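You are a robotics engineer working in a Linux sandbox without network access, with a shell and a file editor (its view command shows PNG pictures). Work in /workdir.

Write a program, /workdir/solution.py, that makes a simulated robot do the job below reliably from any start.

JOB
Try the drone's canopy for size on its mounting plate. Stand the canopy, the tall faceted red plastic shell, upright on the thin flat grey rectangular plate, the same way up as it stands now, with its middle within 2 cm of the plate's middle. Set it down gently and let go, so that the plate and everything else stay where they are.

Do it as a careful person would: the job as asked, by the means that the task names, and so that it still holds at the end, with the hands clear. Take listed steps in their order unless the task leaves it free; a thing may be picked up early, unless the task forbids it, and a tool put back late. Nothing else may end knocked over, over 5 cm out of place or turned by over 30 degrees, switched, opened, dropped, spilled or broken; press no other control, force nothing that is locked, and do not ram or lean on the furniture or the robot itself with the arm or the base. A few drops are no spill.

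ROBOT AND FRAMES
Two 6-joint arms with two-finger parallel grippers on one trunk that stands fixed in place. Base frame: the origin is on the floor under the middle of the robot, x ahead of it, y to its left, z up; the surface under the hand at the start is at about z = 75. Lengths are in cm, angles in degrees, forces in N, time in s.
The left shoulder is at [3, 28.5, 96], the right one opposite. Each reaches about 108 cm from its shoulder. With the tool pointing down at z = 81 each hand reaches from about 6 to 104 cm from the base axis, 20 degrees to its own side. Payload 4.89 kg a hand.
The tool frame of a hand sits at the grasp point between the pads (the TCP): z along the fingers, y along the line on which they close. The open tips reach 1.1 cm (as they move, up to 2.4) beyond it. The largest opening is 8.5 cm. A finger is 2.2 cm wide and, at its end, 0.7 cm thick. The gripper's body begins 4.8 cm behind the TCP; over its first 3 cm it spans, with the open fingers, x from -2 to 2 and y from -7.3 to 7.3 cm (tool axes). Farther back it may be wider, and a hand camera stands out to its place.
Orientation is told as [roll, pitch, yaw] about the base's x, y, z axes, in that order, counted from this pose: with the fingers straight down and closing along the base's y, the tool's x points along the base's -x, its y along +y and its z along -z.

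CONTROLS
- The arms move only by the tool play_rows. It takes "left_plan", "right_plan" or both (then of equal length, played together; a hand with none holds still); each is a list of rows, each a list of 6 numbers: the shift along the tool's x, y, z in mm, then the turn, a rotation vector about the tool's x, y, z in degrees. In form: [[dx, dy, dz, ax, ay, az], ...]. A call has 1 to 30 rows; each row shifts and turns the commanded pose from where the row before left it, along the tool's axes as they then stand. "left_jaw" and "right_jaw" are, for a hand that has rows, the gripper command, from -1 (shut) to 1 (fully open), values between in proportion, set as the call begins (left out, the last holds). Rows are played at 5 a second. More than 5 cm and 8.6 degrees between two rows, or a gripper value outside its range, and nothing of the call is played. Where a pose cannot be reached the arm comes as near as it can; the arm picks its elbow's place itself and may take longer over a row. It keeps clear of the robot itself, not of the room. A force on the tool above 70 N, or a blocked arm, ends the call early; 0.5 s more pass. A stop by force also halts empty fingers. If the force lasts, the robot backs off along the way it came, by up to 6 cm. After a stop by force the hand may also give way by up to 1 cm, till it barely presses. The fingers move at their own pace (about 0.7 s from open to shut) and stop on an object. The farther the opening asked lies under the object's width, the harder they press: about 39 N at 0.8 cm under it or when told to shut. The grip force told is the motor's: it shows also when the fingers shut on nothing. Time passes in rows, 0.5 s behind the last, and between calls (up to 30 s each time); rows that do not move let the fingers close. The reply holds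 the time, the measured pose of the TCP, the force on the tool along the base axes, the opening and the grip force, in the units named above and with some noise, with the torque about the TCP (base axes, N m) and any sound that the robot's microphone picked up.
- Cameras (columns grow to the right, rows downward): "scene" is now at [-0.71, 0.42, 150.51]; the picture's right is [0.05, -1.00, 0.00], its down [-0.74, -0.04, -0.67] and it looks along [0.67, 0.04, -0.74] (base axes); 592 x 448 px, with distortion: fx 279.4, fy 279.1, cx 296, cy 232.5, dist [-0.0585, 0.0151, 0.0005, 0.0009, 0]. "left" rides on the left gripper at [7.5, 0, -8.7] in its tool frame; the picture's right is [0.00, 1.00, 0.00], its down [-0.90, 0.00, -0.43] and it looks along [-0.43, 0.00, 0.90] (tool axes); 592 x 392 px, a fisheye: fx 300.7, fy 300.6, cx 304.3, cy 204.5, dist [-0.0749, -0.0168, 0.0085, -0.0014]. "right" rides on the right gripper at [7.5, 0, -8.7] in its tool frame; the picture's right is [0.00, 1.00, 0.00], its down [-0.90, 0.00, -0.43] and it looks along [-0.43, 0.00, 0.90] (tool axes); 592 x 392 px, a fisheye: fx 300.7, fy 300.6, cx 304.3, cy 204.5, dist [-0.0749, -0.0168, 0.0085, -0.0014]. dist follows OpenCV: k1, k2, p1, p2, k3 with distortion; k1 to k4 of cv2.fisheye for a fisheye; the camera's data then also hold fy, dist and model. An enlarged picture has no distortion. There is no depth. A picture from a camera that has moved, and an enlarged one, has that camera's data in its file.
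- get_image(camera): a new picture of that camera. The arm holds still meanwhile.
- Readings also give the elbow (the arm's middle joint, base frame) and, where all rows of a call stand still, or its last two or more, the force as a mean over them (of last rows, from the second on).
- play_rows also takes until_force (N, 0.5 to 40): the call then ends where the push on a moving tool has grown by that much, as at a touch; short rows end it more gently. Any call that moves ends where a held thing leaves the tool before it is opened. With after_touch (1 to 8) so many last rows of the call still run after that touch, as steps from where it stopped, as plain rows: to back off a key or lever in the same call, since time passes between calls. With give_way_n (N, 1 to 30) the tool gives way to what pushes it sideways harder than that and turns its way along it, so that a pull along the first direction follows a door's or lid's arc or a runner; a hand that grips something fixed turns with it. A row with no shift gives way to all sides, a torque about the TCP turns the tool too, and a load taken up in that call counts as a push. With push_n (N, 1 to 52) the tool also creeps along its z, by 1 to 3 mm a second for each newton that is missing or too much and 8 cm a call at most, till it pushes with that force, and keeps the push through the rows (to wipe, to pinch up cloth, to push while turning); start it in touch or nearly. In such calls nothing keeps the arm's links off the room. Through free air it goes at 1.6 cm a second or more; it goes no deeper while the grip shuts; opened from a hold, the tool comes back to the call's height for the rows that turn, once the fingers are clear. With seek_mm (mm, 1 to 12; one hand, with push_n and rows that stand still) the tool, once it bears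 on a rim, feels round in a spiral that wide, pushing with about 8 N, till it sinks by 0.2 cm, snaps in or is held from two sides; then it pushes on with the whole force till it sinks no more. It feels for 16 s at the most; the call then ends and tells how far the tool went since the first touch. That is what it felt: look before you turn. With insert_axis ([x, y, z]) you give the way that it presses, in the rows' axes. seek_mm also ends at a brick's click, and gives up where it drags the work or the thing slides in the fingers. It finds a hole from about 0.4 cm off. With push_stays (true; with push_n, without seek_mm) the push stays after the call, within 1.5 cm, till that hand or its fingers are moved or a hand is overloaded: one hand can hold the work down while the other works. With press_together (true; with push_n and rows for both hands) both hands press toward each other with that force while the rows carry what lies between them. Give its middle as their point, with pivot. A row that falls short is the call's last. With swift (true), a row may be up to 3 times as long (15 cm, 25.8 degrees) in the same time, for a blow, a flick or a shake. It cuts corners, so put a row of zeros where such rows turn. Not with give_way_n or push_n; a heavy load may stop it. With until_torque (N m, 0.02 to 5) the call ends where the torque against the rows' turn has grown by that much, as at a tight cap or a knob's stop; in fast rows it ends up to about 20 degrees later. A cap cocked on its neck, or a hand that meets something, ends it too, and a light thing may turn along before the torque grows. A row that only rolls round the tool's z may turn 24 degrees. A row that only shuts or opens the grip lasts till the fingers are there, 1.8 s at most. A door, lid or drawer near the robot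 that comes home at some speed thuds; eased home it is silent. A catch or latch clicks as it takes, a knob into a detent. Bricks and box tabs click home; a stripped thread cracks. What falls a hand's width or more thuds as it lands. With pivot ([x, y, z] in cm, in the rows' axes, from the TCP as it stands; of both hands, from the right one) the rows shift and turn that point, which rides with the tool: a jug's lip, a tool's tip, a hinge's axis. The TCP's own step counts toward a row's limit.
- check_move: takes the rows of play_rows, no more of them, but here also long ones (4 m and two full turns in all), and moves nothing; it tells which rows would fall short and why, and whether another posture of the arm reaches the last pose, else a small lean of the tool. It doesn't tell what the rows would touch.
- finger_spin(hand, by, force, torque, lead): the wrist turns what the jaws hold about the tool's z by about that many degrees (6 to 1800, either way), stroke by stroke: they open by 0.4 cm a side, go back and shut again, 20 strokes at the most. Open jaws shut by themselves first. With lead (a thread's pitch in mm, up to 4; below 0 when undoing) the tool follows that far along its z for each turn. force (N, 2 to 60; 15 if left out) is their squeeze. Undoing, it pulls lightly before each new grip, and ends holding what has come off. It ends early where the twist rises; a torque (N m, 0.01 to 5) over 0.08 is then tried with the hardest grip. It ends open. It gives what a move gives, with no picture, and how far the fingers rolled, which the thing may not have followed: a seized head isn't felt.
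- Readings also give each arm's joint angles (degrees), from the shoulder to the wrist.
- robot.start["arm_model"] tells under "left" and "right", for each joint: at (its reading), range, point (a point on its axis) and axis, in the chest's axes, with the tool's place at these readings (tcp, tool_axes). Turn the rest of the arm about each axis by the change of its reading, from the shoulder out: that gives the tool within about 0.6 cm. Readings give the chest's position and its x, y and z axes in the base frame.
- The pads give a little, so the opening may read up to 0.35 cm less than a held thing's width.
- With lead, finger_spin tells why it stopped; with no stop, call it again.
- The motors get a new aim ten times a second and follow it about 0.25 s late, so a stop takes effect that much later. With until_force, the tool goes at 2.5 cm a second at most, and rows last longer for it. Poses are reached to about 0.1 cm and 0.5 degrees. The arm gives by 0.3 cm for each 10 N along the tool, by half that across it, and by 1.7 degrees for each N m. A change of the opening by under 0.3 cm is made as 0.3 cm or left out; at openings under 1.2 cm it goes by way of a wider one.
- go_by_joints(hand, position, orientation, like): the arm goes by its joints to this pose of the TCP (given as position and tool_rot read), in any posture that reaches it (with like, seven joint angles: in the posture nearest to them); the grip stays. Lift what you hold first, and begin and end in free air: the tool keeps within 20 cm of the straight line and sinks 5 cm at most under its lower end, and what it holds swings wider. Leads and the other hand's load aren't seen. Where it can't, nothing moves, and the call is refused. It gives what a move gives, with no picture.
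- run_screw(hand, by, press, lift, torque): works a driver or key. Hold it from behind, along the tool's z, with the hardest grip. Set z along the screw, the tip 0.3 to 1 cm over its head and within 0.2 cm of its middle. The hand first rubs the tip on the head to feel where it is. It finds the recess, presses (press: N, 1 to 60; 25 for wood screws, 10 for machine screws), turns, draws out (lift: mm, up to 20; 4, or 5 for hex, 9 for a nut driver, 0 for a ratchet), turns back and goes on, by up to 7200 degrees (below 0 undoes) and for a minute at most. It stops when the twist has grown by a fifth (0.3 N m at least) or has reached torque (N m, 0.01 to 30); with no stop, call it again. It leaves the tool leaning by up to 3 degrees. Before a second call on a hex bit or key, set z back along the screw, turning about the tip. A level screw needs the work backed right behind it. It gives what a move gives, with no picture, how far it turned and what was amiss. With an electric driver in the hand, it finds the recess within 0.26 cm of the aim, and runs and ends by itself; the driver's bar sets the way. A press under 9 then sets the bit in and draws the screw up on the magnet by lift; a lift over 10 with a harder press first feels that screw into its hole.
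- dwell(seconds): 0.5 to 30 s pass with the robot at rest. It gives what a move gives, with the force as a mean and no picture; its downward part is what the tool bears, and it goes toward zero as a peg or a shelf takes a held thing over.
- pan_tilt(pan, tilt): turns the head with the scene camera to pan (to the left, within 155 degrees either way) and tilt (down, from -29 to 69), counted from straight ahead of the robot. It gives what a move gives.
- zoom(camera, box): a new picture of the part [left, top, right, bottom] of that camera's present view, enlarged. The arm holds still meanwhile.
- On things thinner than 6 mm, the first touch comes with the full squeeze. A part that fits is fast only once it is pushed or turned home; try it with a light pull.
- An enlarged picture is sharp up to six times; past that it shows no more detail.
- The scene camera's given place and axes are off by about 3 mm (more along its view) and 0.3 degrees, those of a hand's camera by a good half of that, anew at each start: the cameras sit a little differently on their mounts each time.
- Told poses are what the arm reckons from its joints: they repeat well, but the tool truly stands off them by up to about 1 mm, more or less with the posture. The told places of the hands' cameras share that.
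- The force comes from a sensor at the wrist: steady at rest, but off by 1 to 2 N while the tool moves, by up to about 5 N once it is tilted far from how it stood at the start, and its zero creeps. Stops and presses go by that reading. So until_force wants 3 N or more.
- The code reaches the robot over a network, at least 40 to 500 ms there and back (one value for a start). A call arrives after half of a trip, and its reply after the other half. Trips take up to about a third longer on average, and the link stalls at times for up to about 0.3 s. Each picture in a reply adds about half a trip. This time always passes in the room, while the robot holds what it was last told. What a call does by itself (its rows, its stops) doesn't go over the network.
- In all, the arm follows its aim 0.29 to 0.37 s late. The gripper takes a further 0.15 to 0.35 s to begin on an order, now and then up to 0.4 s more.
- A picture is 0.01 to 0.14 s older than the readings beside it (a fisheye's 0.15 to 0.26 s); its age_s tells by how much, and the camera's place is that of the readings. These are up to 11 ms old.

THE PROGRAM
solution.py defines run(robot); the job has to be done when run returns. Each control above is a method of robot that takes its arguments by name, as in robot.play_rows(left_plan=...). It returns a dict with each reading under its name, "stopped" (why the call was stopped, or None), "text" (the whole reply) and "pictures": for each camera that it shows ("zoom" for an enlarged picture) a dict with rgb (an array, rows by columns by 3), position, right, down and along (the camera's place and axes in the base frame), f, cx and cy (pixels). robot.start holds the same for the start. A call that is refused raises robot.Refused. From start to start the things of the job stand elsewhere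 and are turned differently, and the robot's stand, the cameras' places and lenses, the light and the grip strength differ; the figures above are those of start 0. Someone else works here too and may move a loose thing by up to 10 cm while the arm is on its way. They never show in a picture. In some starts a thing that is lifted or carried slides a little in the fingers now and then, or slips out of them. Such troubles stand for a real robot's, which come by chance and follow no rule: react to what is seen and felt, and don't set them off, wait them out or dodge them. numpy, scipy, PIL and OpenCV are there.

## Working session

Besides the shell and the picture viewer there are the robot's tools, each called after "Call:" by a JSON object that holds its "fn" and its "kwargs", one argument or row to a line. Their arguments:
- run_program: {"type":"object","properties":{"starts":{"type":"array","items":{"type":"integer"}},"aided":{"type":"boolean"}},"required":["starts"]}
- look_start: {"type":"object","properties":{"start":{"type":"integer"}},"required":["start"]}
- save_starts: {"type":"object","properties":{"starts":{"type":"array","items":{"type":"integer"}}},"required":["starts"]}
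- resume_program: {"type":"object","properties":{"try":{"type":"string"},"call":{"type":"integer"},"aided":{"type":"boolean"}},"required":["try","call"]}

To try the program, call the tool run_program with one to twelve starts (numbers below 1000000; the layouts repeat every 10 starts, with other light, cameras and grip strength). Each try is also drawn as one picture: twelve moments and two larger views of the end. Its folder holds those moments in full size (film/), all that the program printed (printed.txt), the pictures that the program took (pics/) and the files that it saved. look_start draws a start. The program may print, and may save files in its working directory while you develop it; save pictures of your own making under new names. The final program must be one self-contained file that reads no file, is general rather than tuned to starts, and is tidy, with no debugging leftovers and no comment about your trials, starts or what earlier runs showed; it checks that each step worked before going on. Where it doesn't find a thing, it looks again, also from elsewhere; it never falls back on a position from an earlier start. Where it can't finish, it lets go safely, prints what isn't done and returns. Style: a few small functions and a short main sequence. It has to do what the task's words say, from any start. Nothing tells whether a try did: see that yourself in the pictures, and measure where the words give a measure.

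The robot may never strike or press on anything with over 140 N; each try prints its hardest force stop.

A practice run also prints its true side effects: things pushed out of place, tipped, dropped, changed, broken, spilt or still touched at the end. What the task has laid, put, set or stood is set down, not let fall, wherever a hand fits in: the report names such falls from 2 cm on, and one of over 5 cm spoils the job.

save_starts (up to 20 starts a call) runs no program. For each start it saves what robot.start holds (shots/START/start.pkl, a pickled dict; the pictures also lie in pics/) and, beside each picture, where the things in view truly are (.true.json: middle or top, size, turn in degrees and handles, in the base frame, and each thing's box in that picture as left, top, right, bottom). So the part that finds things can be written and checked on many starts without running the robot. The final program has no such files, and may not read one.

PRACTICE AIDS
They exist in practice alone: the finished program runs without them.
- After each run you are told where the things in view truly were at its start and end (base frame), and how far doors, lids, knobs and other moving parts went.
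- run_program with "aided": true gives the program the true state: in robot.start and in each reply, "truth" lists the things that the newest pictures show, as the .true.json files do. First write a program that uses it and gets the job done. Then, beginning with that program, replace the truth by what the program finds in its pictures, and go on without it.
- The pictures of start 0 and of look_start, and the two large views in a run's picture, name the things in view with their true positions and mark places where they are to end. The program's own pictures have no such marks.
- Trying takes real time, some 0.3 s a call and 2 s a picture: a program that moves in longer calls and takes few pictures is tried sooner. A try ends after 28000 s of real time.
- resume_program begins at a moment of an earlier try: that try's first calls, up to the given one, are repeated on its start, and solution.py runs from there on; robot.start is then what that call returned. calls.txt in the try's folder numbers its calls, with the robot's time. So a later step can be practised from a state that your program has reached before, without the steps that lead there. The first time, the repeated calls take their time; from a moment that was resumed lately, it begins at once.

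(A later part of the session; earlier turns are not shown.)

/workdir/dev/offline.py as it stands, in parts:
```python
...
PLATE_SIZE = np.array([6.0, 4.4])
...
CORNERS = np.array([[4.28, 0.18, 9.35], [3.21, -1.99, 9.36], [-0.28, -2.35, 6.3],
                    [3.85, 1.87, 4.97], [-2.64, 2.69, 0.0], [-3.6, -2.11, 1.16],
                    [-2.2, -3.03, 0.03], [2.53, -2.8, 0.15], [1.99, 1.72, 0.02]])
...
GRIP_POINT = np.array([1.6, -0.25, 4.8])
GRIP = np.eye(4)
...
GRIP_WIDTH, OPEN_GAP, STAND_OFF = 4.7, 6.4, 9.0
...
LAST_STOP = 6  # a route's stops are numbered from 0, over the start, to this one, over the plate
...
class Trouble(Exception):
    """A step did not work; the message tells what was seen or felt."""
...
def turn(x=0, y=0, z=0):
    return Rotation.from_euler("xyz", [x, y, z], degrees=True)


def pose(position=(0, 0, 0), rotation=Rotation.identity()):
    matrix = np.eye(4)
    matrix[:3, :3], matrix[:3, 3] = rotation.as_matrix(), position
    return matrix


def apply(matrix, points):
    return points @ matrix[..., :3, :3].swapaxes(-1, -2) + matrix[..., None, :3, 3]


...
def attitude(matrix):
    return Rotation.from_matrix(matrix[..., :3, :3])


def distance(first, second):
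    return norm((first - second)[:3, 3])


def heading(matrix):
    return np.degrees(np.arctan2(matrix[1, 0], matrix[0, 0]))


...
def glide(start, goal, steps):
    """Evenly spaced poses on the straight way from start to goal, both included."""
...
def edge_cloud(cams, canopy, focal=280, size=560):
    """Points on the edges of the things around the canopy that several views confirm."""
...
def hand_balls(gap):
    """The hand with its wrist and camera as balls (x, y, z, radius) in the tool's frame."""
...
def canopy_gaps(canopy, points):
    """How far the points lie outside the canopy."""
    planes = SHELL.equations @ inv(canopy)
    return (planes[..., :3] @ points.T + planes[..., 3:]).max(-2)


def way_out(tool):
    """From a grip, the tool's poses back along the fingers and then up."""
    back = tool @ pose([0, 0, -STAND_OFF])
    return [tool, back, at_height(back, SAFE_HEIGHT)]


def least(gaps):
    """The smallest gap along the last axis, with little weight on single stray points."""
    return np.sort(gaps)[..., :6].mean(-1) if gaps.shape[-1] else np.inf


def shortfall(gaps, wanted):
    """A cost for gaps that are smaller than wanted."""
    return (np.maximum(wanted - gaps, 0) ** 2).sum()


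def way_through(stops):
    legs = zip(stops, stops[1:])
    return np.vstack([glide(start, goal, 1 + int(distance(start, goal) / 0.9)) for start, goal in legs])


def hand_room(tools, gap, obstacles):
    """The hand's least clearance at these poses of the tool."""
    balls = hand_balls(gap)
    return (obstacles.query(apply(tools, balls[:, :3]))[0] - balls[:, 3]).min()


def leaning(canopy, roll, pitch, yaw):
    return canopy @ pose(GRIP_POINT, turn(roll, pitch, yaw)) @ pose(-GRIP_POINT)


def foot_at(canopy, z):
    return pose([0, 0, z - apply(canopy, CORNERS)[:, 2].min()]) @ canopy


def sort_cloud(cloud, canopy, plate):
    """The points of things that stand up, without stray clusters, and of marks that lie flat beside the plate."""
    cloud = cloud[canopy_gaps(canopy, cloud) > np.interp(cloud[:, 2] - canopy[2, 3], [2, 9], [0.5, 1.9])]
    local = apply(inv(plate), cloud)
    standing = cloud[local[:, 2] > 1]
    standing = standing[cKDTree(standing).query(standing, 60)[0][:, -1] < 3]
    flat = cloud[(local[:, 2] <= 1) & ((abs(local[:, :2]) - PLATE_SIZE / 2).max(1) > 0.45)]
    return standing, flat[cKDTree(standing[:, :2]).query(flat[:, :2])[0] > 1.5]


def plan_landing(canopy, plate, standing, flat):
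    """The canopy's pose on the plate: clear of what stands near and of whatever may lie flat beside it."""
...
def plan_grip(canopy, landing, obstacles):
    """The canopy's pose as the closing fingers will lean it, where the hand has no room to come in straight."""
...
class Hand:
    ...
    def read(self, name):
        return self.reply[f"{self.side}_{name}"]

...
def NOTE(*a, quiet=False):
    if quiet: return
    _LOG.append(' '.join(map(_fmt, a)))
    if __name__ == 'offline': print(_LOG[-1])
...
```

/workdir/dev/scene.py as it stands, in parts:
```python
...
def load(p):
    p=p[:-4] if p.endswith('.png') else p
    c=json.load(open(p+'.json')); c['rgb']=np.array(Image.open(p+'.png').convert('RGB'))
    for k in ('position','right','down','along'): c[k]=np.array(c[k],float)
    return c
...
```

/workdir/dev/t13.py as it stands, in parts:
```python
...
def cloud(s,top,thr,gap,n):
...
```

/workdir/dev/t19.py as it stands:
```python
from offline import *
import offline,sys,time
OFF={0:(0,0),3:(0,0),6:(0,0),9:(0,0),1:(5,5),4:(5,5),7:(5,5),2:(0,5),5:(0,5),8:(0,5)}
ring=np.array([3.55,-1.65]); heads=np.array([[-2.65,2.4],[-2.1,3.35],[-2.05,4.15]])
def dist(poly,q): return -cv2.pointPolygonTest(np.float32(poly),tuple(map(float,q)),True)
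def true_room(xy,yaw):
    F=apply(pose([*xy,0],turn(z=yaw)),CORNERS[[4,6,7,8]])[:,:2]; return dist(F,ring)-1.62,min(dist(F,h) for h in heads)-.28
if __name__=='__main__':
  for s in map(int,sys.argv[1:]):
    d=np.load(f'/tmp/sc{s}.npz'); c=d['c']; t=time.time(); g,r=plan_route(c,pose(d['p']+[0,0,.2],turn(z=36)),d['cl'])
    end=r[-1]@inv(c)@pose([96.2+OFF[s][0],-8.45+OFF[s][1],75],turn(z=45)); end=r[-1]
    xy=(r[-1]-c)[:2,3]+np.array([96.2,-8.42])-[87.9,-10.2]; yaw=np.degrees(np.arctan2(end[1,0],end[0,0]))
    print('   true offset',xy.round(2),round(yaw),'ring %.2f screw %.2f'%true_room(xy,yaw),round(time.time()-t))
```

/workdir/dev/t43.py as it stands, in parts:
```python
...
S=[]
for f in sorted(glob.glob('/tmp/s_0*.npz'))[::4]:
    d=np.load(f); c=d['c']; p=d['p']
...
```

```bash
cd /workdir; sed -n 420,700p dev/core.py; cat dev/shim.py dev/drop.py dev/build.sh dev/sm.sh dev/lg.sh
```

```text
def plan_landing(canopy, plate, standing, flat):
    """The canopy's pose on the plate: clear of what stands near and of whatever may lie flat beside it."""
    standing, flat = apply(inv(plate), standing), apply(inv(plate), flat)
    standing, flat = standing[norm(standing, axis=1) < 8], flat[norm(flat, axis=1) < 8]
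    flat[:, 2] = 1
    steps = np.arange(-1.2, 1.21, 0.1)
    shifts = [pose([x, y, 0]) for x in steps for y in steps if np.hypot(x, y) < 1.18]
    spins = [pose(rotation=turn(z=heading(canopy) - heading(plate) + yaw)) for yaw in range(-25, 26, 5)]

    def cost(landing):
        overhang = shortfall(PLATE_SIZE / 2 - abs(apply(landing, FOOT)[:, :2]), 0)
        return (overhang + 150 * shortfall(least(canopy_gaps(landing, standing)), 0.2)
                + 6 * shortfall(least(canopy_gaps(landing, flat)), 1.5))

    return plate @ min((shift @ spin for shift in shifts for spin in spins), key=cost)


def plan_grip(canopy, landing, obstacles):
    """The canopy's pose as the closing fingers will lean it, where the hand has no room to come in straight."""
    def room(place):
        return hand_room(way_through(way_out(place @ GRIP)), OPEN_GAP, obstacles)

    def cost(lean):
        return shortfall(room(leaning(canopy, *lean)), 0.5) + norm(lean) / 12

    lean = min(itertools.product((0, 7, -7, 13, -13), [0], (0, 10, -10, 20, -20)), key=cost)
    NOTE("grip", lean, room(leaning(canopy, *lean)), room(landing))
    if min(room(leaning(canopy, *lean)), room(landing)) < -0.7:
        raise Trouble("the hand has no room to take the canopy")
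    return leaning(canopy, *lean)


def make_route(start, landing, plate, grip, lift, bow, roll, pitch, yaw):
    """The canopy's stops: up, across in a bow with the hand leaning out of it, over the landing's roomy side."""
    over = pose(0.6 * (landing - plate)[:3, 3]) @ landing
    aside = np.cross((over - start)[:3, 3], [0, 0, 1])
    aside *= bow / max(norm(aside), 4)
    side = np.sign(aside @ landing[:3, 1])
    midway = [pose(at[:3, 3] + aside, turn(z=heading(at))) for at in glide(start, over, LAST_STOP)[1:-1]]
    stops = [start, *(leaning(at, side * roll, pitch, side * yaw) for at in midway), over]
    askew = pose(rotation=attitude(GRIP @ inv(grip)))
    return [foot_at(stop @ askew, max(start[2, 3], landing[2, 3]) + lift) for stop in stops]


def plan_route(start, landing, plate, obstacles, grip):
    """The way to the plate that keeps the canopy low and leads round what stands in between."""
    def cost(shape):
        lift, bow, roll, pitch, _ = shape
        way = way_through(make_route(start, landing, plate, grip, *shape))[2:]
        crowding = shortfall(canopy_gaps(way, near).min(0), 1)
        crowding += 40 * shortfall(hand_room(way @ grip, GRIP_WIDTH, obstacles), 1.1)
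        return crowding + 30 * lift + 0.3 * abs(bow) + 0.6 * roll + abs(pitch - 4)

    near = obstacles.data[canopy_gaps(np.array([start, landing]), obstacles.data).min(0) < 5]
    lifts, bows, rolls, pitches, yaws = (1, 3.2), np.arange(-4, 4.1, 0.5), (0, 3, 6, 10), (4, 0), (0, 12)
    shape = min(itertools.product(lifts, bows, rolls, pitches, yaws), key=cost)
    NOTE("route", cost(shape), shape, [(least(canopy_gaps(w, near).min(0)).round(2), hand_room(w @ grip, GRIP_WIDTH, obstacles).round(2)) for w in [way_through(make_route(start, landing, plate, grip, *shape))[2:]]], "off", (landing - plate)[:2, 3], heading(landing))
    if cost(shape) > 200:
        raise Trouble("no clear way to the plate is seen")
    return make_route(start, landing, plate, grip, *shape)


# ---------------------------------------------------------------- the arm

class Hand:
    """One arm, moved along straight lines that end at an unexpected touch."""

    def __init__(self, robot, side):
        self.robot, self.side, self.reply = robot, side, robot.start

    def read(self, name):
        return self.reply[f"{self.side}_{name}"]

    def tool(self):
        return pose(self.read("position"), turn(*self.read("tool_rot")) * turn(y=180))

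    def holds(self):
        return self.read("gripper_force") > 5 and self.read("finger_gap") > 0.8

    def picture(self):
        return picture(self.robot, self.side)

    def play(self, rows, **options):
        self.reply = self.robot.play_rows(**{f"{self.side}_plan": rows}, **options)
        return self.reply["stopped"]

    def set_gap(self, gap):
        self.play([[0] * 6] * 6, **{f"{self.side}_jaw": gap / 4.25 - 1})

    def feel_to(self, goal, step, force):
        """Go toward a pose in steps of this length; tell why the arm stopped early, if it did."""
        angle = np.degrees(attitude(inv(self.tool()) @ goal).magnitude())
        poses = glide(self.tool(), goal, 1 + int(max(distance(self.tool(), goal) / step, angle / 6)))
        steps = inv(poses[:-1]) @ poses[1:]
        rows = np.c_[10 * steps[:, :3, 3], attitude(steps).as_rotvec(degrees=True)].tolist()
        for first in range(0, len(rows), 30):
            if self.play(rows[first:first + 30], until_force=force):
                break
        return self.reply["stopped"]

    def move(self, goal, step=2.5, force=10):
        stopped = self.feel_to(goal, step, force)
        if stopped or distance(self.tool(), goal) > 0.7:
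            raise Trouble(stopped or "the arm falls short of its goal")

    def touch_down(self):
        """Lower what is held till it bears on something."""
        self.feel_to(at_height(self.tool(), TABLE + GRIP_POINT[2] - 1.5), step=0.15, force=3)


class Load:
    """The canopy in the hand, on a route that is planned anew whenever it slides in the fingers."""

    def __init__(self, hand, plan):
        self.hand, self.held, self.plan = hand, inv(GRIP), plan
        self.gap, self.route, self.passed = hand.read("finger_gap"), None, 0
        self.has_slid()

    def place(self):
        return self.hand.tool() @ self.held

    def has_slid(self):
        """See how the canopy now sits in the fingers; if their hold has changed, shut them anew first."""
        freedom, drops = BETWEEN_PADS, (0, 1)
        if not self.hand.holds() or abs(self.hand.read("finger_gap") - self.gap) > 0.15:
            self.hand.set_gap(0)
            freedom, drops = CAUGHT_ANEW, (1, 2)
        if not self.hand.holds():
            raise Trouble("the fingers do not hold the canopy")
        canopy, slide = track_canopy(self.hand.picture(), self.place(), freedom, drops)
        self.held, self.gap = inv(self.hand.tool()) @ canopy, self.hand.read("finger_gap")
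        return slide > 0.35

    def carry_to(self, last):
        """Go from stop to stop; after a slide, begin again at the stop that was passed last."""
        way = 1 if last > self.passed else -1
        for _ in range(ATTEMPTS):
            self.route = self.route or self.plan(inv(self.held))
            for index in range(self.passed, last + way, way):
                stopped = self.hand.feel_to(self.route[index] @ inv(self.held), step=0.4, force=6)
                if self.has_slid():
                    self.route = None
                    if way > 0 and tilt(GRIP @ self.held) > 8:
                        raise Trouble("the canopy sits askew in the fingers")
                    break
                if stopped:
                    raise Trouble(stopped)
                self.passed = index
            else:
                return
        raise Trouble("the canopy keeps sliding in the fingers")

    def set_down(self, landing):
        if not self.hand.feel_to(foot_at(landing, landing[2, 3] + 0.5) @ inv(self.held), step=0.2, force=3):
            self.hand.touch_down()
        self.has_slid()


# ---------------------------------------------------------------- the job

def spot_canopy(robot, last_seen=None):
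    """The canopy's rough pose from the head, or else from a hand's camera, or else as last seen."""
    for pan, camera in [(0, "scene"), (-30, "scene"), (30, "scene"), (0, "right"), (0, "left")]:
        robot.pan_tilt(pan=pan, tilt=40)
        cam = picture(robot, camera)
        for outline in red_patches(cam)[:3]:
            canopy = find_canopy([zoom_on(robot, camera, point_at(cam, outline.mean(0), TABLE + MIDDLE[2]))])
            if canopy is not None:
                return canopy
    return last_seen


def survey(hand, canopy, spread):
    """Pictures of the canopy's surroundings from a ring of places above its near side."""
    inward = 1 if hand.side == "right" else -1
    frame = pose([*canopy[:2, 3], SAFE_HEIGHT], turn(z=45 * inward))
    cams = []
    for angle in np.radians(range(60, 361, 50)):
        place = [-6 + 10 * spread * (np.cos(angle) - 1), inward * (7 * spread * np.sin(angle) - 2), 0]
        hand.move(frame @ pose(place, turn(180, -35)))
        cams.append(hand.picture())
    return cams


def hides(canopy, plate):
    return distance(canopy, plate) < 6.5


def locate(hand, canopy, plate, spread):
    """Survey pictures with the poses of the canopy and the plate; a plate that the canopy hides keeps its pose."""
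    cams = survey(hand, canopy, spread)
    canopy = find_canopy(cams)
    if canopy is None:
        raise Trouble("the canopy is not seen clearly")
    seen = find_plate(cams, canopy[:3, 3])
    if seen is None and (plate is None or not hides(canopy, plate)):
        raise Trouble("the plate is not found")
    return cams, canopy, plate if seen is None else seen


def stands_on(canopy, plate):
    middle = apply(inv(plate) @ canopy, MIDDLE)[0] - MIDDLE
    NOTE("stands_on", middle, norm(middle[:2]), tilt(canopy))
    return norm(middle[:2]) < 1.65 and abs(middle[2]) < 0.75 and tilt(canopy) < 7


def grasp(hand, canopy, tool):
    """Shut the fingers at this pose, after seeing on the way there that the canopy still stands as it did."""
    _, back, above = way_out(tool)
    hand.move(above)
    for goal, step, force in ((back, 2.5, 8), (tool, 1, 5)):
        hand.move(goal, step=step, force=force)
        if track_canopy(hand.picture(), canopy, STANDING)[1] > 0.7:
            raise Trouble("the canopy has moved")
    hand.set_gap(0)


def check_plate(robot, plate, seen_before):
    if seen_before is not None:
        seen = glimpse_plate(robot, plate)
        if seen is None or norm(seen - seen_before) > 0.7:
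            raise Trouble("the plate is not seen where it was")


def move_canopy(hand, canopy, plate, cams):
    """Carry the canopy onto the plate and let go; at any trouble on the way, carry it back."""
    plate_seen = None if hides(canopy, plate) else glimpse_plate(hand.robot, plate)
    standing, flat = sort_cloud(edge_cloud(cams, canopy), canopy, plate)
    landing, obstacles = plan_landing(canopy, plate, standing, flat), cKDTree(standing)
    start = plan_grip(canopy, landing, obstacles)
    grasp(hand, canopy, start @ GRIP)
    check_plate(hand.robot, plate, plate_seen)
    load = Load(hand, functools.partial(plan_route, start, landing, plate, obstacles))
    try:
        load.carry_to(LAST_STOP - 2)
        check_plate(hand.robot, plate, plate_seen)
        load.carry_to(LAST_STOP)
        load.set_down(landing)
        if not stands_on(load.place(), plate):
            raise Trouble("the canopy has not come to rest on the plate")
    except Trouble:
        if hand.holds():
            load.carry_to(0)
        raise
    hand.set_gap(OPEN_GAP)


def withdraw(hand):
    """Set down whatever is still held, let go and rise clear of everything."""
    if hand.holds():
        hand.touch_down()
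    hand.set_gap(OPEN_GAP)
    if hand.tool()[2, 3] < TABLE + 14:
        hand.feel_to(way_out(hand.tool())[1], step=1, force=10)
    hand.feel_to(at_height(hand.tool(), max(SAFE_HEIGHT, hand.tool()[2, 3])), step=2.5, force=10)


def run(robot):
    canopy, plate, spread = spot_canopy(robot), None, 1
    if canopy is None:
        print("Not done: the canopy is not found.")
        return
    hand = Hand(robot, "right" if heading(canopy) > 0 else "left")
    withdraw(hand)
    for tries_left in reversed(range(ATTEMPTS)):
        try:
            cams, canopy, plate = locate(hand, canopy, plate, spread)
            if stands_on(canopy, plate):
                print("Done: the canopy stands on the plate.")
                return
            if tries_left:
                move_canopy(hand, canopy, plate, cams)
                canopy = plate
            withdraw(hand)
        except (Trouble, robot.Refused) as trouble:
            print(f"Looking again: {trouble}.")
            withdraw(hand)
            canopy, spread = spot_canopy(robot, canopy), 1 + 0.2 * (tries_left % 2)
    print("Not done: the canopy is not seen to stand on the plate.")


import time as _time
np.set_printoptions(legacy="1.25")
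_LOG = []
def _fmt(a):
    if isinstance(a, np.ndarray) and a.shape == (4, 4):
        return f"{a[:3,3].round(2)} {Rotation.from_matrix(a[:3,:3]).as_euler('xyz',degrees=True).round(1)}"
    if isinstance(a, (float, np.floating)): return f"{a:.2f}"
    if isinstance(a, np.ndarray): return np.array2string(a.round(2), max_line_width=200, suppress_small=True)
    return str(a)
def NOTE(*a, quiet=False):
    if quiet: return
    _LOG.append(' '.join(map(_fmt, a)))
    if __name__ == 'offline': print(_LOG[-1])
class _Spy:
    def __init__(s, r): s.r = r; s.start = r.start; s.Refused = r.Refused; s.n = 0; s.last = {}
    def __getattr__(s, name):
        def f(**k):
            o = getattr(s.r, name)(**k); s.n += 1
            if name == 'play_rows' and (o['stopped'] or o['right_position'][2] < 95):
                NOTE(' ', s.n, 't', o['t'], o['right_position'], 'F', o['right_force'], 'gap', o['right_finger_gap'], o['right_gripper_force'], (o['stopped'] or '')[:75])
            for t in o.get('truth', []):
                c = t.get('centre'); key = t['name']
                if not c or not any(w in key for w in ('canopy', 'mounting plate', 'red tail', "painter", 'dispenser', 'soldering iron', 'quadcopter')) or "'s a" in key: continue
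                v = np.array([*c, (t.get('yaw') or 0) / 10, (t.get('tilt') or 0) / 10])
                if key not in s.last: s.last[key] = v
                if abs(s.last[key] - v).max() > .15: NOTE('    truth', s.n, key, c, t.get('yaw'), t.get('tilt')); s.last[key] = v
            return o
        return f
_run = run
def run(robot):
    import builtins
    pr = builtins.print
    builtins.print = lambda *a: (NOTE('PRINT', *a), pr(*a))
    t = _time.process_time()
    try: _run(_Spy(robot))
    finally:
        builtins.print = pr
        NOTE('cpu', _time.process_time() - t)
        open('log.txt', 'w').write('\n'.join(_LOG) + '\n')

_has_slid = Load.has_slid
_state = {'n': 0}
def _dropping(self):
    k = int(abs(self.hand.robot.start['left_position'][0]) * 100 + .5) % 6 + 1
    if _state["n"] == 0 and self.route and self.passed == k - 1 and norm((self.place() - self.route[k])[:3, 3]) < .4:
        _state['n'] = 1; NOTE('DROP at stop', k); self.hand.set_gap(5.05)
    return _has_slid(self)
Load.has_slid = _dropping
#!/bin/sh
# dev: core + logging shim ; final: core without NOTE lines
cd /workdir
if [ "$1" = final ]; then grep -v '^ *NOTE(' dev/core.py > solution.py; else cat dev/core.py dev/shim.py > solution.py; fi
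cat dev/core.py dev/shim.py > dev/offline.py
#!/bin/sh
# one line per try: gaps while holding, slides, routes, prints
for r in /workdir/runs/$1_start*; do
g=$(grep -E "^ +[0-9]+ t " $r/log.txt | awk '{for(i=1;i<=NF;i++) if($i=="gap") {g=$(i+1); f=$(i+2); if (g<5.5) printf "%.1f%s\n", g, (f<5?"!":"")}}' | uniq | tr '\n' ' ')
s=$(grep "^track" $r/log.txt | awk '$NF>0.35{printf "%s ",$NF}')
m=$(grep "^track" $r/log.txt | awk 'BEGIN{m=1} $2<m{m=$2} END{print m}')
gl=$(grep "^glimpse" $r/log.txt | awk '{printf "%s ",$2}')
echo "${r##*/}: gap $g| slides $s| minshare $m| glimpse $gl| $(grep ^route $r/log.txt | tail -1 | sed -E 's/^route //; s/ +/ /g') | $(grep -c 'Looking' $r/log.txt)"
done
#!/bin/sh
grep -vE "steel screw|^find_canopy|^plate 0" /workdir/runs/$1/log.txt | sed -E 's/stopped in row/STOP/; s/red printed //; s/\(right hand\): //; s/ +/ /g; s/the force on the tool changed.*/force/; s/; the commanded.*//' | cut -c1-130 | sed -n "${2:-1,60}p"
```

```bash
cd /workdir; for f in $(grep -l "left the tool" runs/01[3-9]_*/log.txt runs/02*/log.txt); do echo "== $f"; grep -vE "steel screw|^find_canopy|^plate 0" $f | grep -B1 -A3 "left the tool" | sed -E 's/stopped in row/STOP/; s/red printed //; s/\(right hand\): //; s/ +/ /g' | cut -c1-125 | head -7; done | head -120
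```

```text
== runs/013_start13/log.txt
track 0.82 [96.13 -8.53 77.05] [ 0. 0.8 44.7] 0.04
 34 t 92.50 [95.72, -5.36, 82.13] F [-0.7, 0.0, 3.7] gap 4.12 0.10 STOP 7 the held thing left the tool; the commanded 
 truth 34 canopy [94.3, -6.1, 79.7] -81.00 0
PRINT Looking again: STOP 7 the held thing left the tool; the commanded pose is now the measured one.
 35 t 95.00 [95.7, -5.35, 82.14] F [-0.3, -0.1, 3.3] gap 6.73 0.10 
 36 t 99.50 [91.84, -10.63, 88.34] F [-0.1, 0.0, 3.0] gap 6.73 0.10 
stands_on [ 7.67 -0.4 -0.94] 7.68 0.82
== runs/020_start130/log.txt
track 0.92 [96.05 -8.14 77.1 ] [-0.5 -0.4 46.4] 0.09
 34 t 93.90 [95.09, -4.13, 82.71] F [0.8, -2.8, 2.8] gap 0.00 30.20 STOP 11 the held thing left the tool; the commanded
 35 t 96.00 [95.09, -4.11, 82.7] F [0.8, -2.3, 2.8] gap 0.00 30.00 
PRINT Looking again: the fingers do not hold the canopy.
 36 t 99.40 [95.08, -4.1, 82.71] F [0.0, -1.5, -1.0] gap 6.36 0.20 
== runs/020_start133/log.txt
track 0.86 [96.46 -8.17 77.13] [ 0.1 -0.9 45.8] 0.08
 34 t 93.80 [95.36, -4.12, 82.12] F [-0.4, 0.5, 3.1] gap 2.09 2.50 STOP 11 the held thing left the tool; the commanded
 35 t 95.90 [95.36, -4.14, 82.12] F [-0.5, 0.8, 3.2] gap 0.00 30.10 
PRINT Looking again: the fingers do not hold the canopy.
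 36 t 98.80 [95.36, -4.14, 82.12] F [-0.8, 1.0, 3.2] gap 6.36 0.10 
```

```bash
cd /workdir; cat dev/scene.py dev/t55.py dev/t29.py dev/toy3.py | head -170; ls /tmp/s_*.npz | wc -l
```

```text
import sys,glob,json,time,os; sys.path.insert(0,'/workdir/dev')
from offline import *
from PIL import Image
def load(p):
    p=p[:-4] if p.endswith('.png') else p
    c=json.load(open(p+'.json')); c['rgb']=np.array(Image.open(p+'.png').convert('RGB'))
    for k in ('position','right','down','along'): c[k]=np.array(c[k],float)
    return c
def surveycams(run):
    cams=[load(p) for p in sorted(glob.glob(f'/workdir/runs/{run}/pics/*_right.png'))[1:12]]
    return [c for c in cams if c['position'][2]>108 and c['position'][0]>60][:7]
def make(run):
    cams=surveycams(run); c=find_canopy(cams); p=find_plate(cams,c[:3,3]); cl=edge_cloud(cams,c)
    np.savez(f'/tmp/s_{run}.npz',c=c,p=p,cl=cl); print(run,len(cams),len(cl))
if __name__=='__main__':
    for r in sys.argv[1:]: make(r)
from scene import *
import offline as O
O.NOTE=lambda *a,**k:None
from PIL import ImageDraw
ims=[]
for run in ('020_start126','020_start129'):
    cam=surveycams(run)[6]
    size=400; step=0.05; centre=np.array([91,-6,75.6])
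    off=(np.mgrid[:size,:size].transpose(1,2,0)-size/2)*-step
    px=project(cam,np.dstack([off,np.zeros((size,size))])+centre).astype(np.float32)
    im=cv2.remap(cam['rgb'],px,None,cv2.INTER_CUBIC)
    ims.append(im)
# height map from clouds
pts=[]
for f,sh in (('017_start116',(0,0)),('011_start10',(0,0)),('012_start13',(0,0)),('010_start0',(0,0)),('017_start115',(0,5)),('013_start8',(0,5)),('011_start12',(0,5)),('007_start3',(0,0))):
    d=np.load(f'/tmp/s_{f}.npz'); cl=d['cl']-[*sh,0]; cl=cl+(np.array([96.25,-8.35,75.0])-(d['c'][:3,3]-[*sh,0])); pts.append(cl[cl[:,2]<79])
pts=np.vstack(pts); im=np.zeros((400,400,3),np.uint8)
for p in pts[np.random.permutation(len(pts))]:
    r,c=int(200-(p[0]-91)/.05),int(200-(p[1]+6)/.05)
    col=cv2.applyColorMap(np.uint8([[np.clip((p[2]-74.8)/2.6*255,0,255)]]),cv2.COLORMAP_JET)[0,0][::-1]
    cv2.circle(im,(c,r),1,col.tolist(),-1)
ims.append(im)
out=[]
for im in ims:
    for x,y,h in ((96.25,-8.35,45),(93.6,-5.0,46),(86.6,-10.3,55)):
        f=apply(pose([x,y,0],turn(z=h)),CORNERS[[4,5,6,7,8]])
        cv2.polylines(im,[np.int32(np.c_[200-(f[:,1]+6)/.05,200-(f[:,0]-91)/.05])],True,(255,0,255),1)
    out.append(im)
Image.fromarray(np.hstack(out)).save('/tmp/m.png')
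print('   y:',np.arange(0,-10.1,-1))
for x in np.arange(96,84,-1):
    print(x,' '.join(f"{np.median(z)-75:4.1f}" if len(z:=pts[(abs(pts[:,0]-x)<.5)&(abs(pts[:,1]-y)<.5),2])>8 else '   .' for y in np.arange(0,-10.1,-1)))
import offline as O
from offline import *
from t19 import true_room
import glob,time,sys
np.set_printoptions(linewidth=220,suppress=True,legacy='1.25')
for f in (sorted(glob.glob('/tmp/s_*.npz'))[::2]+sorted(glob.glob('/tmp/r_*.npz'))+['/tmp/s_slip11.npz'])[int(sys.argv[1])::2]:
    d=np.load(f); c=d['c']; p=d['p']; t=time.time()
    standing, flat = sort_cloud(d['cl'], c, p)
    l, obs = plan_landing(c, p, standing, flat), cKDTree(standing)
    try:
        start=plan_grip(c,l,obs); plan_route(start,l,p,obs,GRIP)
        if len(sys.argv)>2: plan_route(start,l,p,obs,pose([0,0,1.5])@pose(GRIP_POINT,turn(0,4))@pose(-GRIP_POINT)@GRIP)
    except Trouble as e: print(e)
    print('  ',f[7:-4],round(time.time()-t))
from toy2 import *
import sys
rng=np.random.default_rng(0)
def clear_h(x,y,roll,pitch,yaw):
    d.mocap_pos[:]=5
    for h in np.arange(75,78,.1):
        C=foot_at(pose([x,y,0],turn(roll,pitch,45+96-x+yaw)),h+.01); d.qpos[:3]=C[:3,3]/100; d.qpos[3:]=quat(C); mujoco.mj_forward(m,d)
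        if not any(m.geom_type[g]!=5 and m.geom_type[g2]!=5 for g,g2 in d.contact.geom): return h
    return 78
mode=sys.argv[1]; print(mode)
for yaw in (0,15):
  for roll in (-5,0,5):
    for pitch in (-4,0,5,10):
        hs=[clear_h(x,y,roll,pitch,yaw)+.35 for x,y in STOPS]
        r=[sum(drop(x,y,h,roll,pitch,(1.9,4.8),53,mode,rng,yaw) for _ in range(9)) for (x,y),h in zip(STOPS,hs)]
        print(yaw,roll,pitch,''.join(map(str,r)),sum(r),end=' | ')
    print(np.round(hs,1))
25
```

```bash
cd /workdir/dev; cat > t60.py <<'EOF'
import offline as O
from offline import *
import glob,sys
np.set_printoptions(linewidth=220,suppress=True,legacy='1.25',precision=2)
O.NOTE=lambda *a,**k:None
for f in sorted(glob.glob('/tmp/s_*.npz'))[::4]:
    d=np.load(f); c=d['c']; p=d['p']
    standing, flat = sort_cloud(d['cl'], c, p)
    l, obs = plan_landing(c, p, standing, flat), cKDTree(standing)
    print(f[7:-4], c[:3,3], round(heading(c)), (l-p)[:2,3], round(heading(l)))
    for name,place in (('start',c),('land',l)):
        out=[]
        for deep in (0,0.8,1.5):
            tools=way_through(way_out(place@GRIP@pose([0,0,deep])))
            b=hand_balls(OPEN_GAP); dist,idx=obs.query(apply(tools,b[:,:3])); g=dist-b[:,3]
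            i,j=np.unravel_index(g.argmin(),g.shape)
            out.append(f"{g.min():5.2f} b{j} {apply(inv(place),obs.data[idx[i,j]])[0]}")
        print('   ',name,' | '.join(out))
EOF
python t60.py
```

```text
007_start1 [101.39  -3.53  74.98] 45 [-1.07 -0.4 ] 70
    start  0.14 b6 [-0.85 -5.92  5.28] |  0.06 b6 [ 0.22 -6.23  5.3 ] | -0.19 b7 [-0.85 -5.92  5.28]
    land  1.35 b0 [ 1.47 -4.66  1.9 ] |  1.24 b0 [ 1.83 -4.45  1.65] |  1.24 b0 [ 1.83 -4.45  1.65]
007_start5 [95.78 -3.28 75.11] 45 [-0.96 -0.21] 60
    start  0.04 b6 [-0.6  -6.01  5.44] | -0.06 b6 [-0.14 -5.98  5.2 ] | -0.32 b7 [-0.6  -6.01  5.44]
    land  1.02 b0 [ 2.37 -4.14  1.9 ] |  0.67 b0 [ 2.47 -4.25  1.9 ] |  0.66 b0 [ 2.52 -4.35  1.9 ]
010_start0 [96.16 -8.34 75.53] 45 [-1.13 -0.32] 55
    start  0.23 b6 [-0.41 -5.9   5.01] | -0.03 b6 [ 0.08 -6.1   5.26] | -0.06 b7 [-1.15 -5.93  5.25]
    land  1.12 b0 [ 2.86 -3.97  1.85] |  0.59 b0 [ 2.86 -3.97  1.85] |  0.34 b0 [ 2.99 -4.16  1.85]
011_start12 [96.14 -3.3  75.32] 45 [-1.07 -0.39] 70
    start -0.09 b6 [-0.46 -5.59  5.18] | -0.20 b6 [ 0.45 -5.71  4.93] | -0.35 b6 [ 0.45 -5.71  4.93]
    land  1.27 b0 [ 1.94 -4.46  1.75] |  1.10 b0 [ 1.94 -4.46  1.75] |  1.11 b0 [ 1.94 -4.46  1.75]
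012_start13 [96.04 -8.52 75.21] 45 [-1.13 -0.3 ] 55
    start  0.26 b6 [-0.12 -6.    5.05] | -0.10 b6 [ 0.48 -5.94  5.06] | -0.21 b6 [ 0.48 -5.94  5.06]
    land  1.24 b0 [ 2.92 -4.02  1.75] |  0.68 b0 [ 2.92 -4.02  1.75] |  0.45 b0 [ 2.92 -4.02  1.75]
013_start8 [96.42 -3.45 75.07] 45 [-0.66  0.38] 60
    start  0.13 b6 [-0.78 -5.86  5.19] | -0.02 b6 [-0.17 -6.01  5.19] | -0.15 b7 [-0.78 -5.86  5.19]
    land  1.36 b0 [ 1.82 -4.26  1.65] |  1.21 b0 [ 1.82 -4.26  1.65] |  1.21 b0 [ 1.82 -4.26  1.65]
slip11 [99.85 -0.04 75.44] 43 [-0.65  0.4 ] 58
    start -1.13 b29 [-0.83  0.8  15.31] | -1.19 b29 [-0.51  0.82 15.06] | -1.44 b29 [ 0.57  0.67 15.31]
    land  1.39 b0 [ 2.05 -4.45  1.6 ] |  1.16 b0 [ 2.07 -4.47  1.6 ] |  1.17 b0 [ 2.07 -4.47  1.6 ]
```

```bash
cd /workdir
cd dev; python - <<'EOF'
s=open('core.py').read()
old=s[s.index('def make_route('):s.index('# ---------------------------------------------------------------- the arm')]
new='''def resting(canopy, floor, ground):
    """The canopy at the least height where its foot is neither under the floor nor in the ground's points."""
    canopy = foot_at(canopy, floor)
    local = apply(inv(canopy), ground)
    beneath = canopy_gaps(pose(), local * [1, 1, 0]) < 0.6
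    return pose([0, 0, max(0, -least(-local[beneath, 2]))]) @ canopy


def make_route(start, landing, plate, ground, grip, lift, bow, roll, pitch, yaw):
    """The canopy's stops: up, across in a bow with the hand leaning out of it, over the landing's roomy side."""
    over = pose(0.6 * (landing - plate)[:3, 3] + [0, 0, 0.5]) @ landing
    aside = np.cross((over - start)[:3, 3], [0, 0, 1])
    aside *= bow / max(norm(aside), 4)
    side = np.sign(aside @ landing[:3, 1])
    midway = [pose(at[:3, 3] + aside, turn(z=heading(at))) for at in glide(start, over, LAST_STOP)[1:-1]]
    stops = [start, *(leaning(at, side * roll, pitch, side * yaw) for at in midway), over]
    floors, askew = np.linspace(start[2, 3], over[2, 3], LAST_STOP + 1), pose(rotation=attitude(GRIP @ inv(grip)))
    return [pose([0, 0, lift]) @ resting(stop @ askew, floor, ground) for stop, floor in zip(stops, floors)]


def plan_route(start, landing, plate, ground, obstacles, grip):
    """The way to the plate that keeps the canopy low and leads round what stands in between."""
    def cost(shape):
        lift, bow, roll, pitch, _ = shape
        way = way_through(make_route(start, landing, plate, ground, grip, *shape))[2:]
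        crowding = shortfall(canopy_gaps(way, near).min(0), 1)
        crowding += 40 * shortfall(hand_room(way @ grip, GRIP_WIDTH, obstacles), 1.1)
        return crowding + 30 * lift + 0.3 * abs(bow) + 0.6 * roll + abs(pitch - 4)

    near = obstacles.data[canopy_gaps(np.array([start, landing]), obstacles.data).min(0) < 5]
    lifts, bows, rolls, pitches, yaws = (0.4, 3.2), np.arange(-4, 4.1, 0.5), (0, 3, 6, 10), (4, 0), (0, 12)
    shape = min(itertools.product(lifts, bows, rolls, pitches, yaws), key=cost)
    NOTE("route", cost(shape), shape, [(least(canopy_gaps(w, near).min(0)).round(2), hand_room(w @ grip, GRIP_WIDTH, obstacles).round(2)) for w in [way_through(make_route(start, landing, plate, ground, grip, *shape))[2:]]], "off", (landing - plate)[:2, 3], heading(landing), apply(np.array(make_route(start, landing, plate, ground, grip, *shape)), CORNERS)[..., 2].min(1) - start[2, 3])
    if cost(shape) > 200:
        raise Trouble("no clear way to the plate is seen")
    return make_route(start, landing, plate, ground, grip, *shape)


'''
s=s.replace(old,new)
s=s.replace('''    """The points of things that stand up, without stray clusters, and of marks that lie flat beside the plate."""''','''    """The points of things that stand up, without stray clusters, and of the open ground near the way."""''')
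s=s.replace('''    flat = cloud[(local[:, 2] <= 1) & ((abs(local[:, :2]) - PLATE_SIZE / 2).max(1) > 0.45)]
    return standing, flat[cKDTree(standing[:, :2]).query(flat[:, :2])[0] > 1.5]
''','''    low = cloud[(local[:, 2] <= 1) & (norm(local, axis=1) < distance(canopy, plate) + 8)]
    return standing, low[cKDTree(standing[:, :2]).query(low[:, :2])[0] > 1.5]
''')
s=s.replace('''def plan_landing(canopy, plate, standing, flat):''','''def plan_landing(canopy, plate, standing, ground):''')
s=s.replace('''    standing, flat = apply(inv(plate), standing), apply(inv(plate), flat)
    standing, flat = standing[norm(standing, axis=1) < 8], flat[norm(flat, axis=1) < 8]
''','''    standing, flat = apply(inv(plate), standing), apply(inv(plate), ground)
    standing, flat = standing[norm(standing, axis=1) < 8], flat[norm(flat, axis=1) < 8]
    flat = flat[(abs(flat[:, :2]) - PLATE_SIZE / 2).max(1) > 0.45]
''')
s=s.replace('''    standing, flat = sort_cloud(edge_cloud(cams, canopy), canopy, plate)
    landing, obstacles = plan_landing(canopy, plate, standing, flat), cKDTree(standing)''','''    standing, ground = sort_cloud(edge_cloud(cams, canopy), canopy, plate)
    landing, obstacles = plan_landing(canopy, plate, standing, ground), cKDTree(standing)''')
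s=s.replace("functools.partial(plan_route, start, landing, plate, obstacles)","functools.partial(plan_route, start, landing, plate, ground, obstacles)")
open('core.py','w').write(s)
EOF
./build.sh; cat > t61.py <<'EOF'
import offline as O
from offline import *
import glob,sys,time
np.set_printoptions(linewidth=220,suppress=True,legacy='1.25',precision=2)
deep,tl,gap=map(float,sys.argv[1:4])
gp=np.array([1.6,-.25,4.8])+deep*np.array([.8,0,-.6])
O.GRIP_POINT[:]=gp; O.GRIP[:3]=np.c_[Rotation.from_euler("xy", [180, -tl], degrees=True).as_matrix(), gp]; O.OPEN_GAP=gap
log=[]
O.NOTE=lambda *a,**k:log.append(' '.join(map(O._fmt,a if a[0]=='grip' else a[1:4]+a[7:])))
for f in sorted(glob.glob('/tmp/s_0*.npz'))[::int(sys.argv[4])]:
    d=np.load(f); c=d['c']; p=d['p']; log.clear(); t=time.time()
    standing, ground = sort_cloud(d['cl'], c, p)
    l, obs = plan_landing(c, p, standing, ground), cKDTree(standing)
    try:
        start=plan_grip(c,l,obs); plan_route(start,l,p,ground,obs,GRIP)
    except Trouble as e: log.append(str(e))
    print(f[7:-4].replace('start',''),' | '.join(log),round(time.time()-t))
EOF
nproc; for a in "0 53 6.4" "1.2 53 5.8" "1.2 56 5.8"; do (python t61.py $a 4 > "/tmp/o_$a.txt" 2>&1 &) ; done; sleep 100; tail -n 9 /tmp/o_*.txt
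```

```text
2
==> /tmp/o_0 53 6.4.txt <==
007_1 grip (0, 0, 0) 0.14 1.35 | 28.22 (0.4, 3.5, 10, 0, 0) [(0.57, 0.92)] [0.4  1.17 1.34 1.54 1.7  1.67 1.77] 7
007_5 grip (0, 0, 0) 0.04 1.02 | 24.30 (0.4, 3.5, 10, 4, 0) [(0.52, 1.0)] [0.4  1.01 1.26 1.54 1.82 1.73 1.64] 5
010_0 grip (0, 0, 0) 0.23 1.12 | 56.89 (0.4, 3.5, 10, 0, 0) [(0.21, 0.88)] [0.4  1.09 1.26 1.44 1.63 1.34 1.52] 5
011_12 grip (0, 0, 0) -0.09 1.27 | 28.69 (0.4, 3.5, 10, 0, 0) [(0.52, 0.99)] [0.77 1.01 1.18 1.37 1.6  1.41 1.58] 6
012_13 grip (0, 0, 0) 0.26 1.24 | 23.88 (0.4, 3.5, 10, 4, 0) [(0.57, 0.98)] [0.67 0.96 1.23 1.51 1.78 1.73 1.69] 6
013_8 grip (0, 0, 0) 0.13 1.36 | 29.38 (0.4, 3.0, 10, 4, 0) [(0.52, 0.97)] [0.4  0.93 1.18 1.45 1.72 1.98 1.68] 6

==> /tmp/o_1.2 53 5.8.txt <==
007_1 grip (0, 0, 0) 0.08 1.38 | 60.19 (0.4, 3.0, 10, 0, 0) [(0.22, 0.47)] [0.4  1.08 1.25 1.45 1.68 1.73 1.77] 7
007_5 grip (0, 0, 0) 0.02 0.72 | 39.70 (0.4, 3.0, 10, 0, 0) [(0.34, 0.85)] [0.4  1.11 1.27 1.46 1.66 1.83 1.64] 5
010_0 grip (0, 0, 0) 0.13 0.48 | 75.81 (0.4, 3.0, 10, 0, 0) [(0.23, 0.48)] [0.4  1.   1.17 1.35 1.54 1.55 1.52] 6
011_12 grip (0, 0, 0) -0.08 1.25 | 70.84 (0.4, 3.5, 10, 0, 0) [(0.46, 0.1)] [0.77 0.99 1.16 1.35 1.58 1.45 1.58] 6
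012_13 grip (0, 0, 0) 0.07 0.56 | 31.60 (0.4, 3.0, 10, 0, 0) [(0.46, 0.89)] [0.67 1.05 1.21 1.39 1.59 1.59 1.69] 6
013_8 grip (0, 0, 0) 0.13 1.32 | 47.37 (0.4, 3.0, 10, 0, 0) [(0.52, 0.47)] [0.4  1.1  1.27 1.46 1.66 1.86 1.68] 6

==> /tmp/o_1.2 56 5.8.txt <==
007_1 grip (0, 0, 0) -0.09 1.41 | 49.88 (0.4, 3.0, 10, 0, 0) [(0.22, 0.73)] [0.4  1.08 1.25 1.45 1.68 1.73 1.77] 7
007_5 grip (0, 0, 0) -0.09 0.79 | 34.23 (0.4, 3.5, 10, 0, 0) [(0.55, 0.67)] [0.4  1.18 1.34 1.52 1.73 1.64 1.64] 5
010_0 grip (0, 0, 0) -0.04 0.54 | 66.93 (0.4, 3.0, 10, 0, 0) [(0.23, 0.7)] [0.4  1.   1.17 1.35 1.54 1.55 1.52] 6
011_12 grip (0, 0, 0) -0.19 1.27 | 51.71 (0.4, 3.5, 10, 0, 0) [(0.46, 0.38)] [0.77 0.99 1.16 1.35 1.58 1.45 1.58] 5
012_13 grip (0, 0, 0) 0.04 0.62 | 29.82 (0.4, 3.0, 10, 0, 0) [(0.46, 1.12)] [0.67 1.05 1.21 1.39 1.59 1.59 1.69] 6
013_8 grip (0, 0, 0) -0.04 1.35 | 38.07 (0.4, 3.0, 10, 0, 0) [(0.52, 0.7)] [0.4  1.1  1.27 1.46 1.66 1.86 1.68] 6
```

```bash
cd /workdir; for s in 3 14 17 4 16; do echo "== $s"; grep -vE "steel screw|^find_canopy|^plate 0" runs/019_start$s/log.txt | grep -B2 -A6 DROP | sed -E 's/stopped in row/STOP/; s/red printed //; s/\(right hand\): //; s/ +/ /g' | cut -c1-110; grep "truth.*canopy" runs/019_start$s/log.txt | tail -1; done; cat dev/toy2.py; ls runs/019_start4 runs/019_start4/film
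```

```text
== 3
 34 t 90.30 [95.02, -4.3, 82.21] F [1.4, -0.1, 0.7] gap 4.64 24.70 
 truth 34 canopy [93.6, -5.3, 81.9] -88.00 11
DROP at stop 1
 35 t 92.60 [95.03, -4.32, 82.2] F [1.5, -0.3, 1.0] gap 5.11 0.00 
 truth 35 canopy [97.2, -0.8, 78.8] -73.00 68
 36 t 95.40 [95.09, -4.34, 82.94] F [2.7, 0.2, 11.1] gap 0.00 14.90 
 truth 36 canopy [96.4, 0.1, 78.8] -71.00 69
PRINT Looking again: the fingers do not hold the canopy.
 37 t 98.50 [95.1, -4.36, 82.92] F [1.2, 0.1, 0.4] gap 6.40 0.00 
    truth 36 red printed canopy [96.4, 0.1, 78.8] -71.00 69
== 14
 36 t 98.40 [98.36, 0.25, 82.66] F [0.6, 2.0, 1.0] gap 4.59 31.20 
 truth 36 canopy [97.1, -0.6, 82.0] -87.00 7
DROP at stop 2
 37 t 100.70 [98.36, 0.25, 82.67] F [0.5, 1.7, 0.8] gap 5.08 0.10 
 truth 37 canopy [101.4, 4.9, 78.6] -52.00 79
 38 t 103.60 [98.36, 0.22, 82.68] F [0.7, 1.6, 1.2] gap 0.00 24.80 
 truth 38 canopy [103.9, 6.2, 78.5] -54.00 82
PRINT Looking again: the fingers do not hold the canopy.
 39 t 106.60 [98.35, 0.23, 82.67] F [0.7, 1.4, 0.9] gap 6.40 0.10 
    truth 38 red printed canopy [103.9, 6.2, 78.5] -54.00 82
== 17
 38 t 93.70 [97.04, 0.15, 81.94] F [1.3, 3.5, -0.1] gap 4.67 35.80 
 truth 38 canopy [95.6, -1.1, 81.9] -87.00 11
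DROP at stop 3
 39 t 96.10 [97.04, 0.17, 81.94] F [1.3, 3.5, 0.4] gap 5.05 0.10 
 truth 39 canopy [95.8, -0.9, 80.3] -83.00 11
 truth 39 grey mounting plate [92.8, -5.2, 75.6] -144.00 0
 40 t 98.60 [97.03, 0.17, 81.95] F [1.6, 3.6, 0.9] gap 4.16 35.50 
 truth 40 canopy [95.5, -0.8, 80.3] -79.00 8
track 0.97 [95.28 -1.09 75.72] [ 2.5 7.4 55.5] 2.46
    truth 100 red printed canopy [91.8, -5.6, 80.3] -79.00 0
== 4
 40 t 95.60 [94.82, -0.32, 81.87] F [1.6, -2.9, -5.3] gap 4.67 33.60 
 truth 40 canopy [93.6, -1.4, 81.7] -84.00 10
DROP at stop 4
 41 t 98.00 [94.84, -0.32, 81.9] F [1.8, -2.7, -4.9] gap 5.04 0.10 
 truth 41 canopy [96.8, 3.8, 79.2] -49.00 76
 42 t 101.00 [94.88, -0.43, 82.53] F [1.5, -4.1, 4.4] gap 2.53 34.20 
 truth 42 canopy [96.0, 4.0, 79.5] -81.00 61
track 0.42 [94.23 -1.13 77.21] [-8.1 4.9 40.5] 2.30
 44 t 103.10 [95.86, -0.2, 82.94] F [1.7, -3.6, 2.4] gap 2.32 34.10 STOP 5 the force on the tool changed by as
    truth 56 red printed canopy [97.0, 3.2, 78.7] -121.00 75
== 16
 46 t 101.30 [88.26, -5.81, 81.64] F [0.5, 2.3, -0.3] gap 4.72 33.70 
 truth 46 canopy [87.1, -7.0, 81.8] -84.00 11
DROP at stop 5
 47 t 103.70 [88.25, -5.81, 81.65] F [0.1, 2.6, 0.0] gap 5.08 0.10 
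 truth 47 canopy [90.0, -1.9, 79.3] -67.00 69
 48 t 106.20 [88.22, -5.88, 82.08] F [-0.5, 0.4, 8.5] gap 3.08 33.20 
 truth 48 canopy [89.5, -1.6, 79.4] -82.00 63
 truth 48 grey mounting plate [87.8, -10.0, 75.6] -142.00 1
track 0.36 [87.04 -6.81 76.55] [-4.5 10.5 42.4] 2.13
    truth 54 red printed canopy [93.5, -1.9, 78.9] -57.00 87
import mujoco, numpy as np
from offline import CORNERS, pose, turn, apply, foot_at, Rotation, inv, SHELL
V=' '.join(f'{v/100:.5f}' for v in CORNERS.ravel())
XML=f'''<mujoco><option timestep="0.002" cone="elliptic" impratio="5"/><default><geom solref="0.008 1" friction="0.8 0.005 0.0001"/></default>
<asset><mesh name="c" vertex="{V}"/></asset><worldbody>
<geom type="plane" size="1 1 .1" pos="0 0 .75"/>
<body name="l" mocap="true"><geom name="l" type="box" size=".011 .003 .0185" priority="1"/></body>
<body name="r" mocap="true"><geom name="r" type="box" size=".011 .003 .0185" priority="1"/></body>
<geom type="box" size=".2 .4 .01" pos=".722 -.009 .7455" euler="0 0 -14.5"/>
<geom type="box" size=".03 .022 .001" pos=".879 -.102 .757" euler="0 0 38"/>
<geom type="capsule" size=".01" fromto=".908 -.064 .754 .88 -.04 .7555"/>
<geom type="capsule" size=".01" fromto=".92 -.015 .7555 .87 .01 .7555"/>
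<geom type="cylinder" size=".0162 .015" pos=".9145 -.1185 .7655"/>
<body name="c"><freejoint/><geom type="mesh" mesh="c" mass="0.04"/></body></worldbody></mujoco>'''
m=mujoco.MjModel.from_xml_string(XML); d=mujoco.MjData(m)
def quat(T): return np.roll(Rotation.from_matrix(T[:3,:3]).as_quat(),1)
g=np.mgrid[-1.1:1.11:.2,-2.6:1.11:.2].reshape(2,-1).T
def span(G):
    P=SHELL.equations@G; c=P[:,0]*g[:,:1]+P[:,2]*g[:,1:]+P[:,3]; b=-c/P[:,1]
    hi=np.where(P[:,1]>0,b,99).min(1); lo=np.where(P[:,1]<0,b,-99).max(1); ok=hi>lo
    return lo[ok].min(),hi[ok].max()
def drop(x,y,h,roll,pitch,gp,tilt,mode,rng,yaw=0):
    mujoco.mj_resetData(m,d)
    C=foot_at(pose([x+rng.normal()*.4,y+rng.normal()*.2,0],turn(roll+rng.normal()*1.2,pitch+rng.normal()*1.2,45+(96-x)+yaw)),h+rng.normal()*.1)
    d.qpos[:3]=C[:3,3]/100; d.qpos[3:]=quat(C)
    G=pose([gp[0],0,gp[1]]+rng.normal(size=3)*[.15,0,.15],turn(180,-tilt)); T=C@G; lo,hi=span(G)
    m.geom_friction[1:3,0]=0.02 if mode=='slick' else 1.0
    for i in range(500):
        if i<60:
            o={'slick':0.005,'open':min(.2,i*.005),'loose':0.03}[mode]
            for k,yy in ((0,hi+o+.3),(1,lo-o-.3)):
                F=T@pose([0,yy,-.75]); d.mocap_pos[k]=F[:3,3]/100; d.mocap_quat[k]=quat(F)
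        mujoco.mj_step(m,d)
    return Rotation.from_quat(np.roll(d.qpos[3:],-1)).as_matrix()[2,2]<.8
STOPS=[(94.8,-6.8),(93.4,-5.3),(91.7,-5.6),(90,-5.9),(88.3,-6.3),(86.6,-6.7)]
if __name__=='__main__':
    import sys
    rng=np.random.default_rng(0)
    for mode in sys.argv[1:]:
        print(mode,'topples of 6 per stop')
        for gp in ((1.9,4.8),(1.3,4.2),(1.9,3.8),(.7,3.6),(1.3,3.2),(0,3),(.7,2.6)):
          for roll,pitch in ((10,0),(0,0),(5,7)):
            print(gp,roll,pitch,''.join(str(sum(drop(x,y,76.8,roll,pitch,gp,53,mode,rng) for _ in range(6))) for x,y in STOPS),end=' | ',flush=True)
          print()
runs/019_start4:
calls.txt
film
film.png
log.txt
pics
printed.txt
solution.py

runs/019_start4/film:
00_0s.png
01_146s.png
02_265s.png
03_331s.png
04_414s.png
05_483s.png
06_493s.png
07_509s.png
08_581s.png
09_586s.png
10_593s.png
11_617s.png
```

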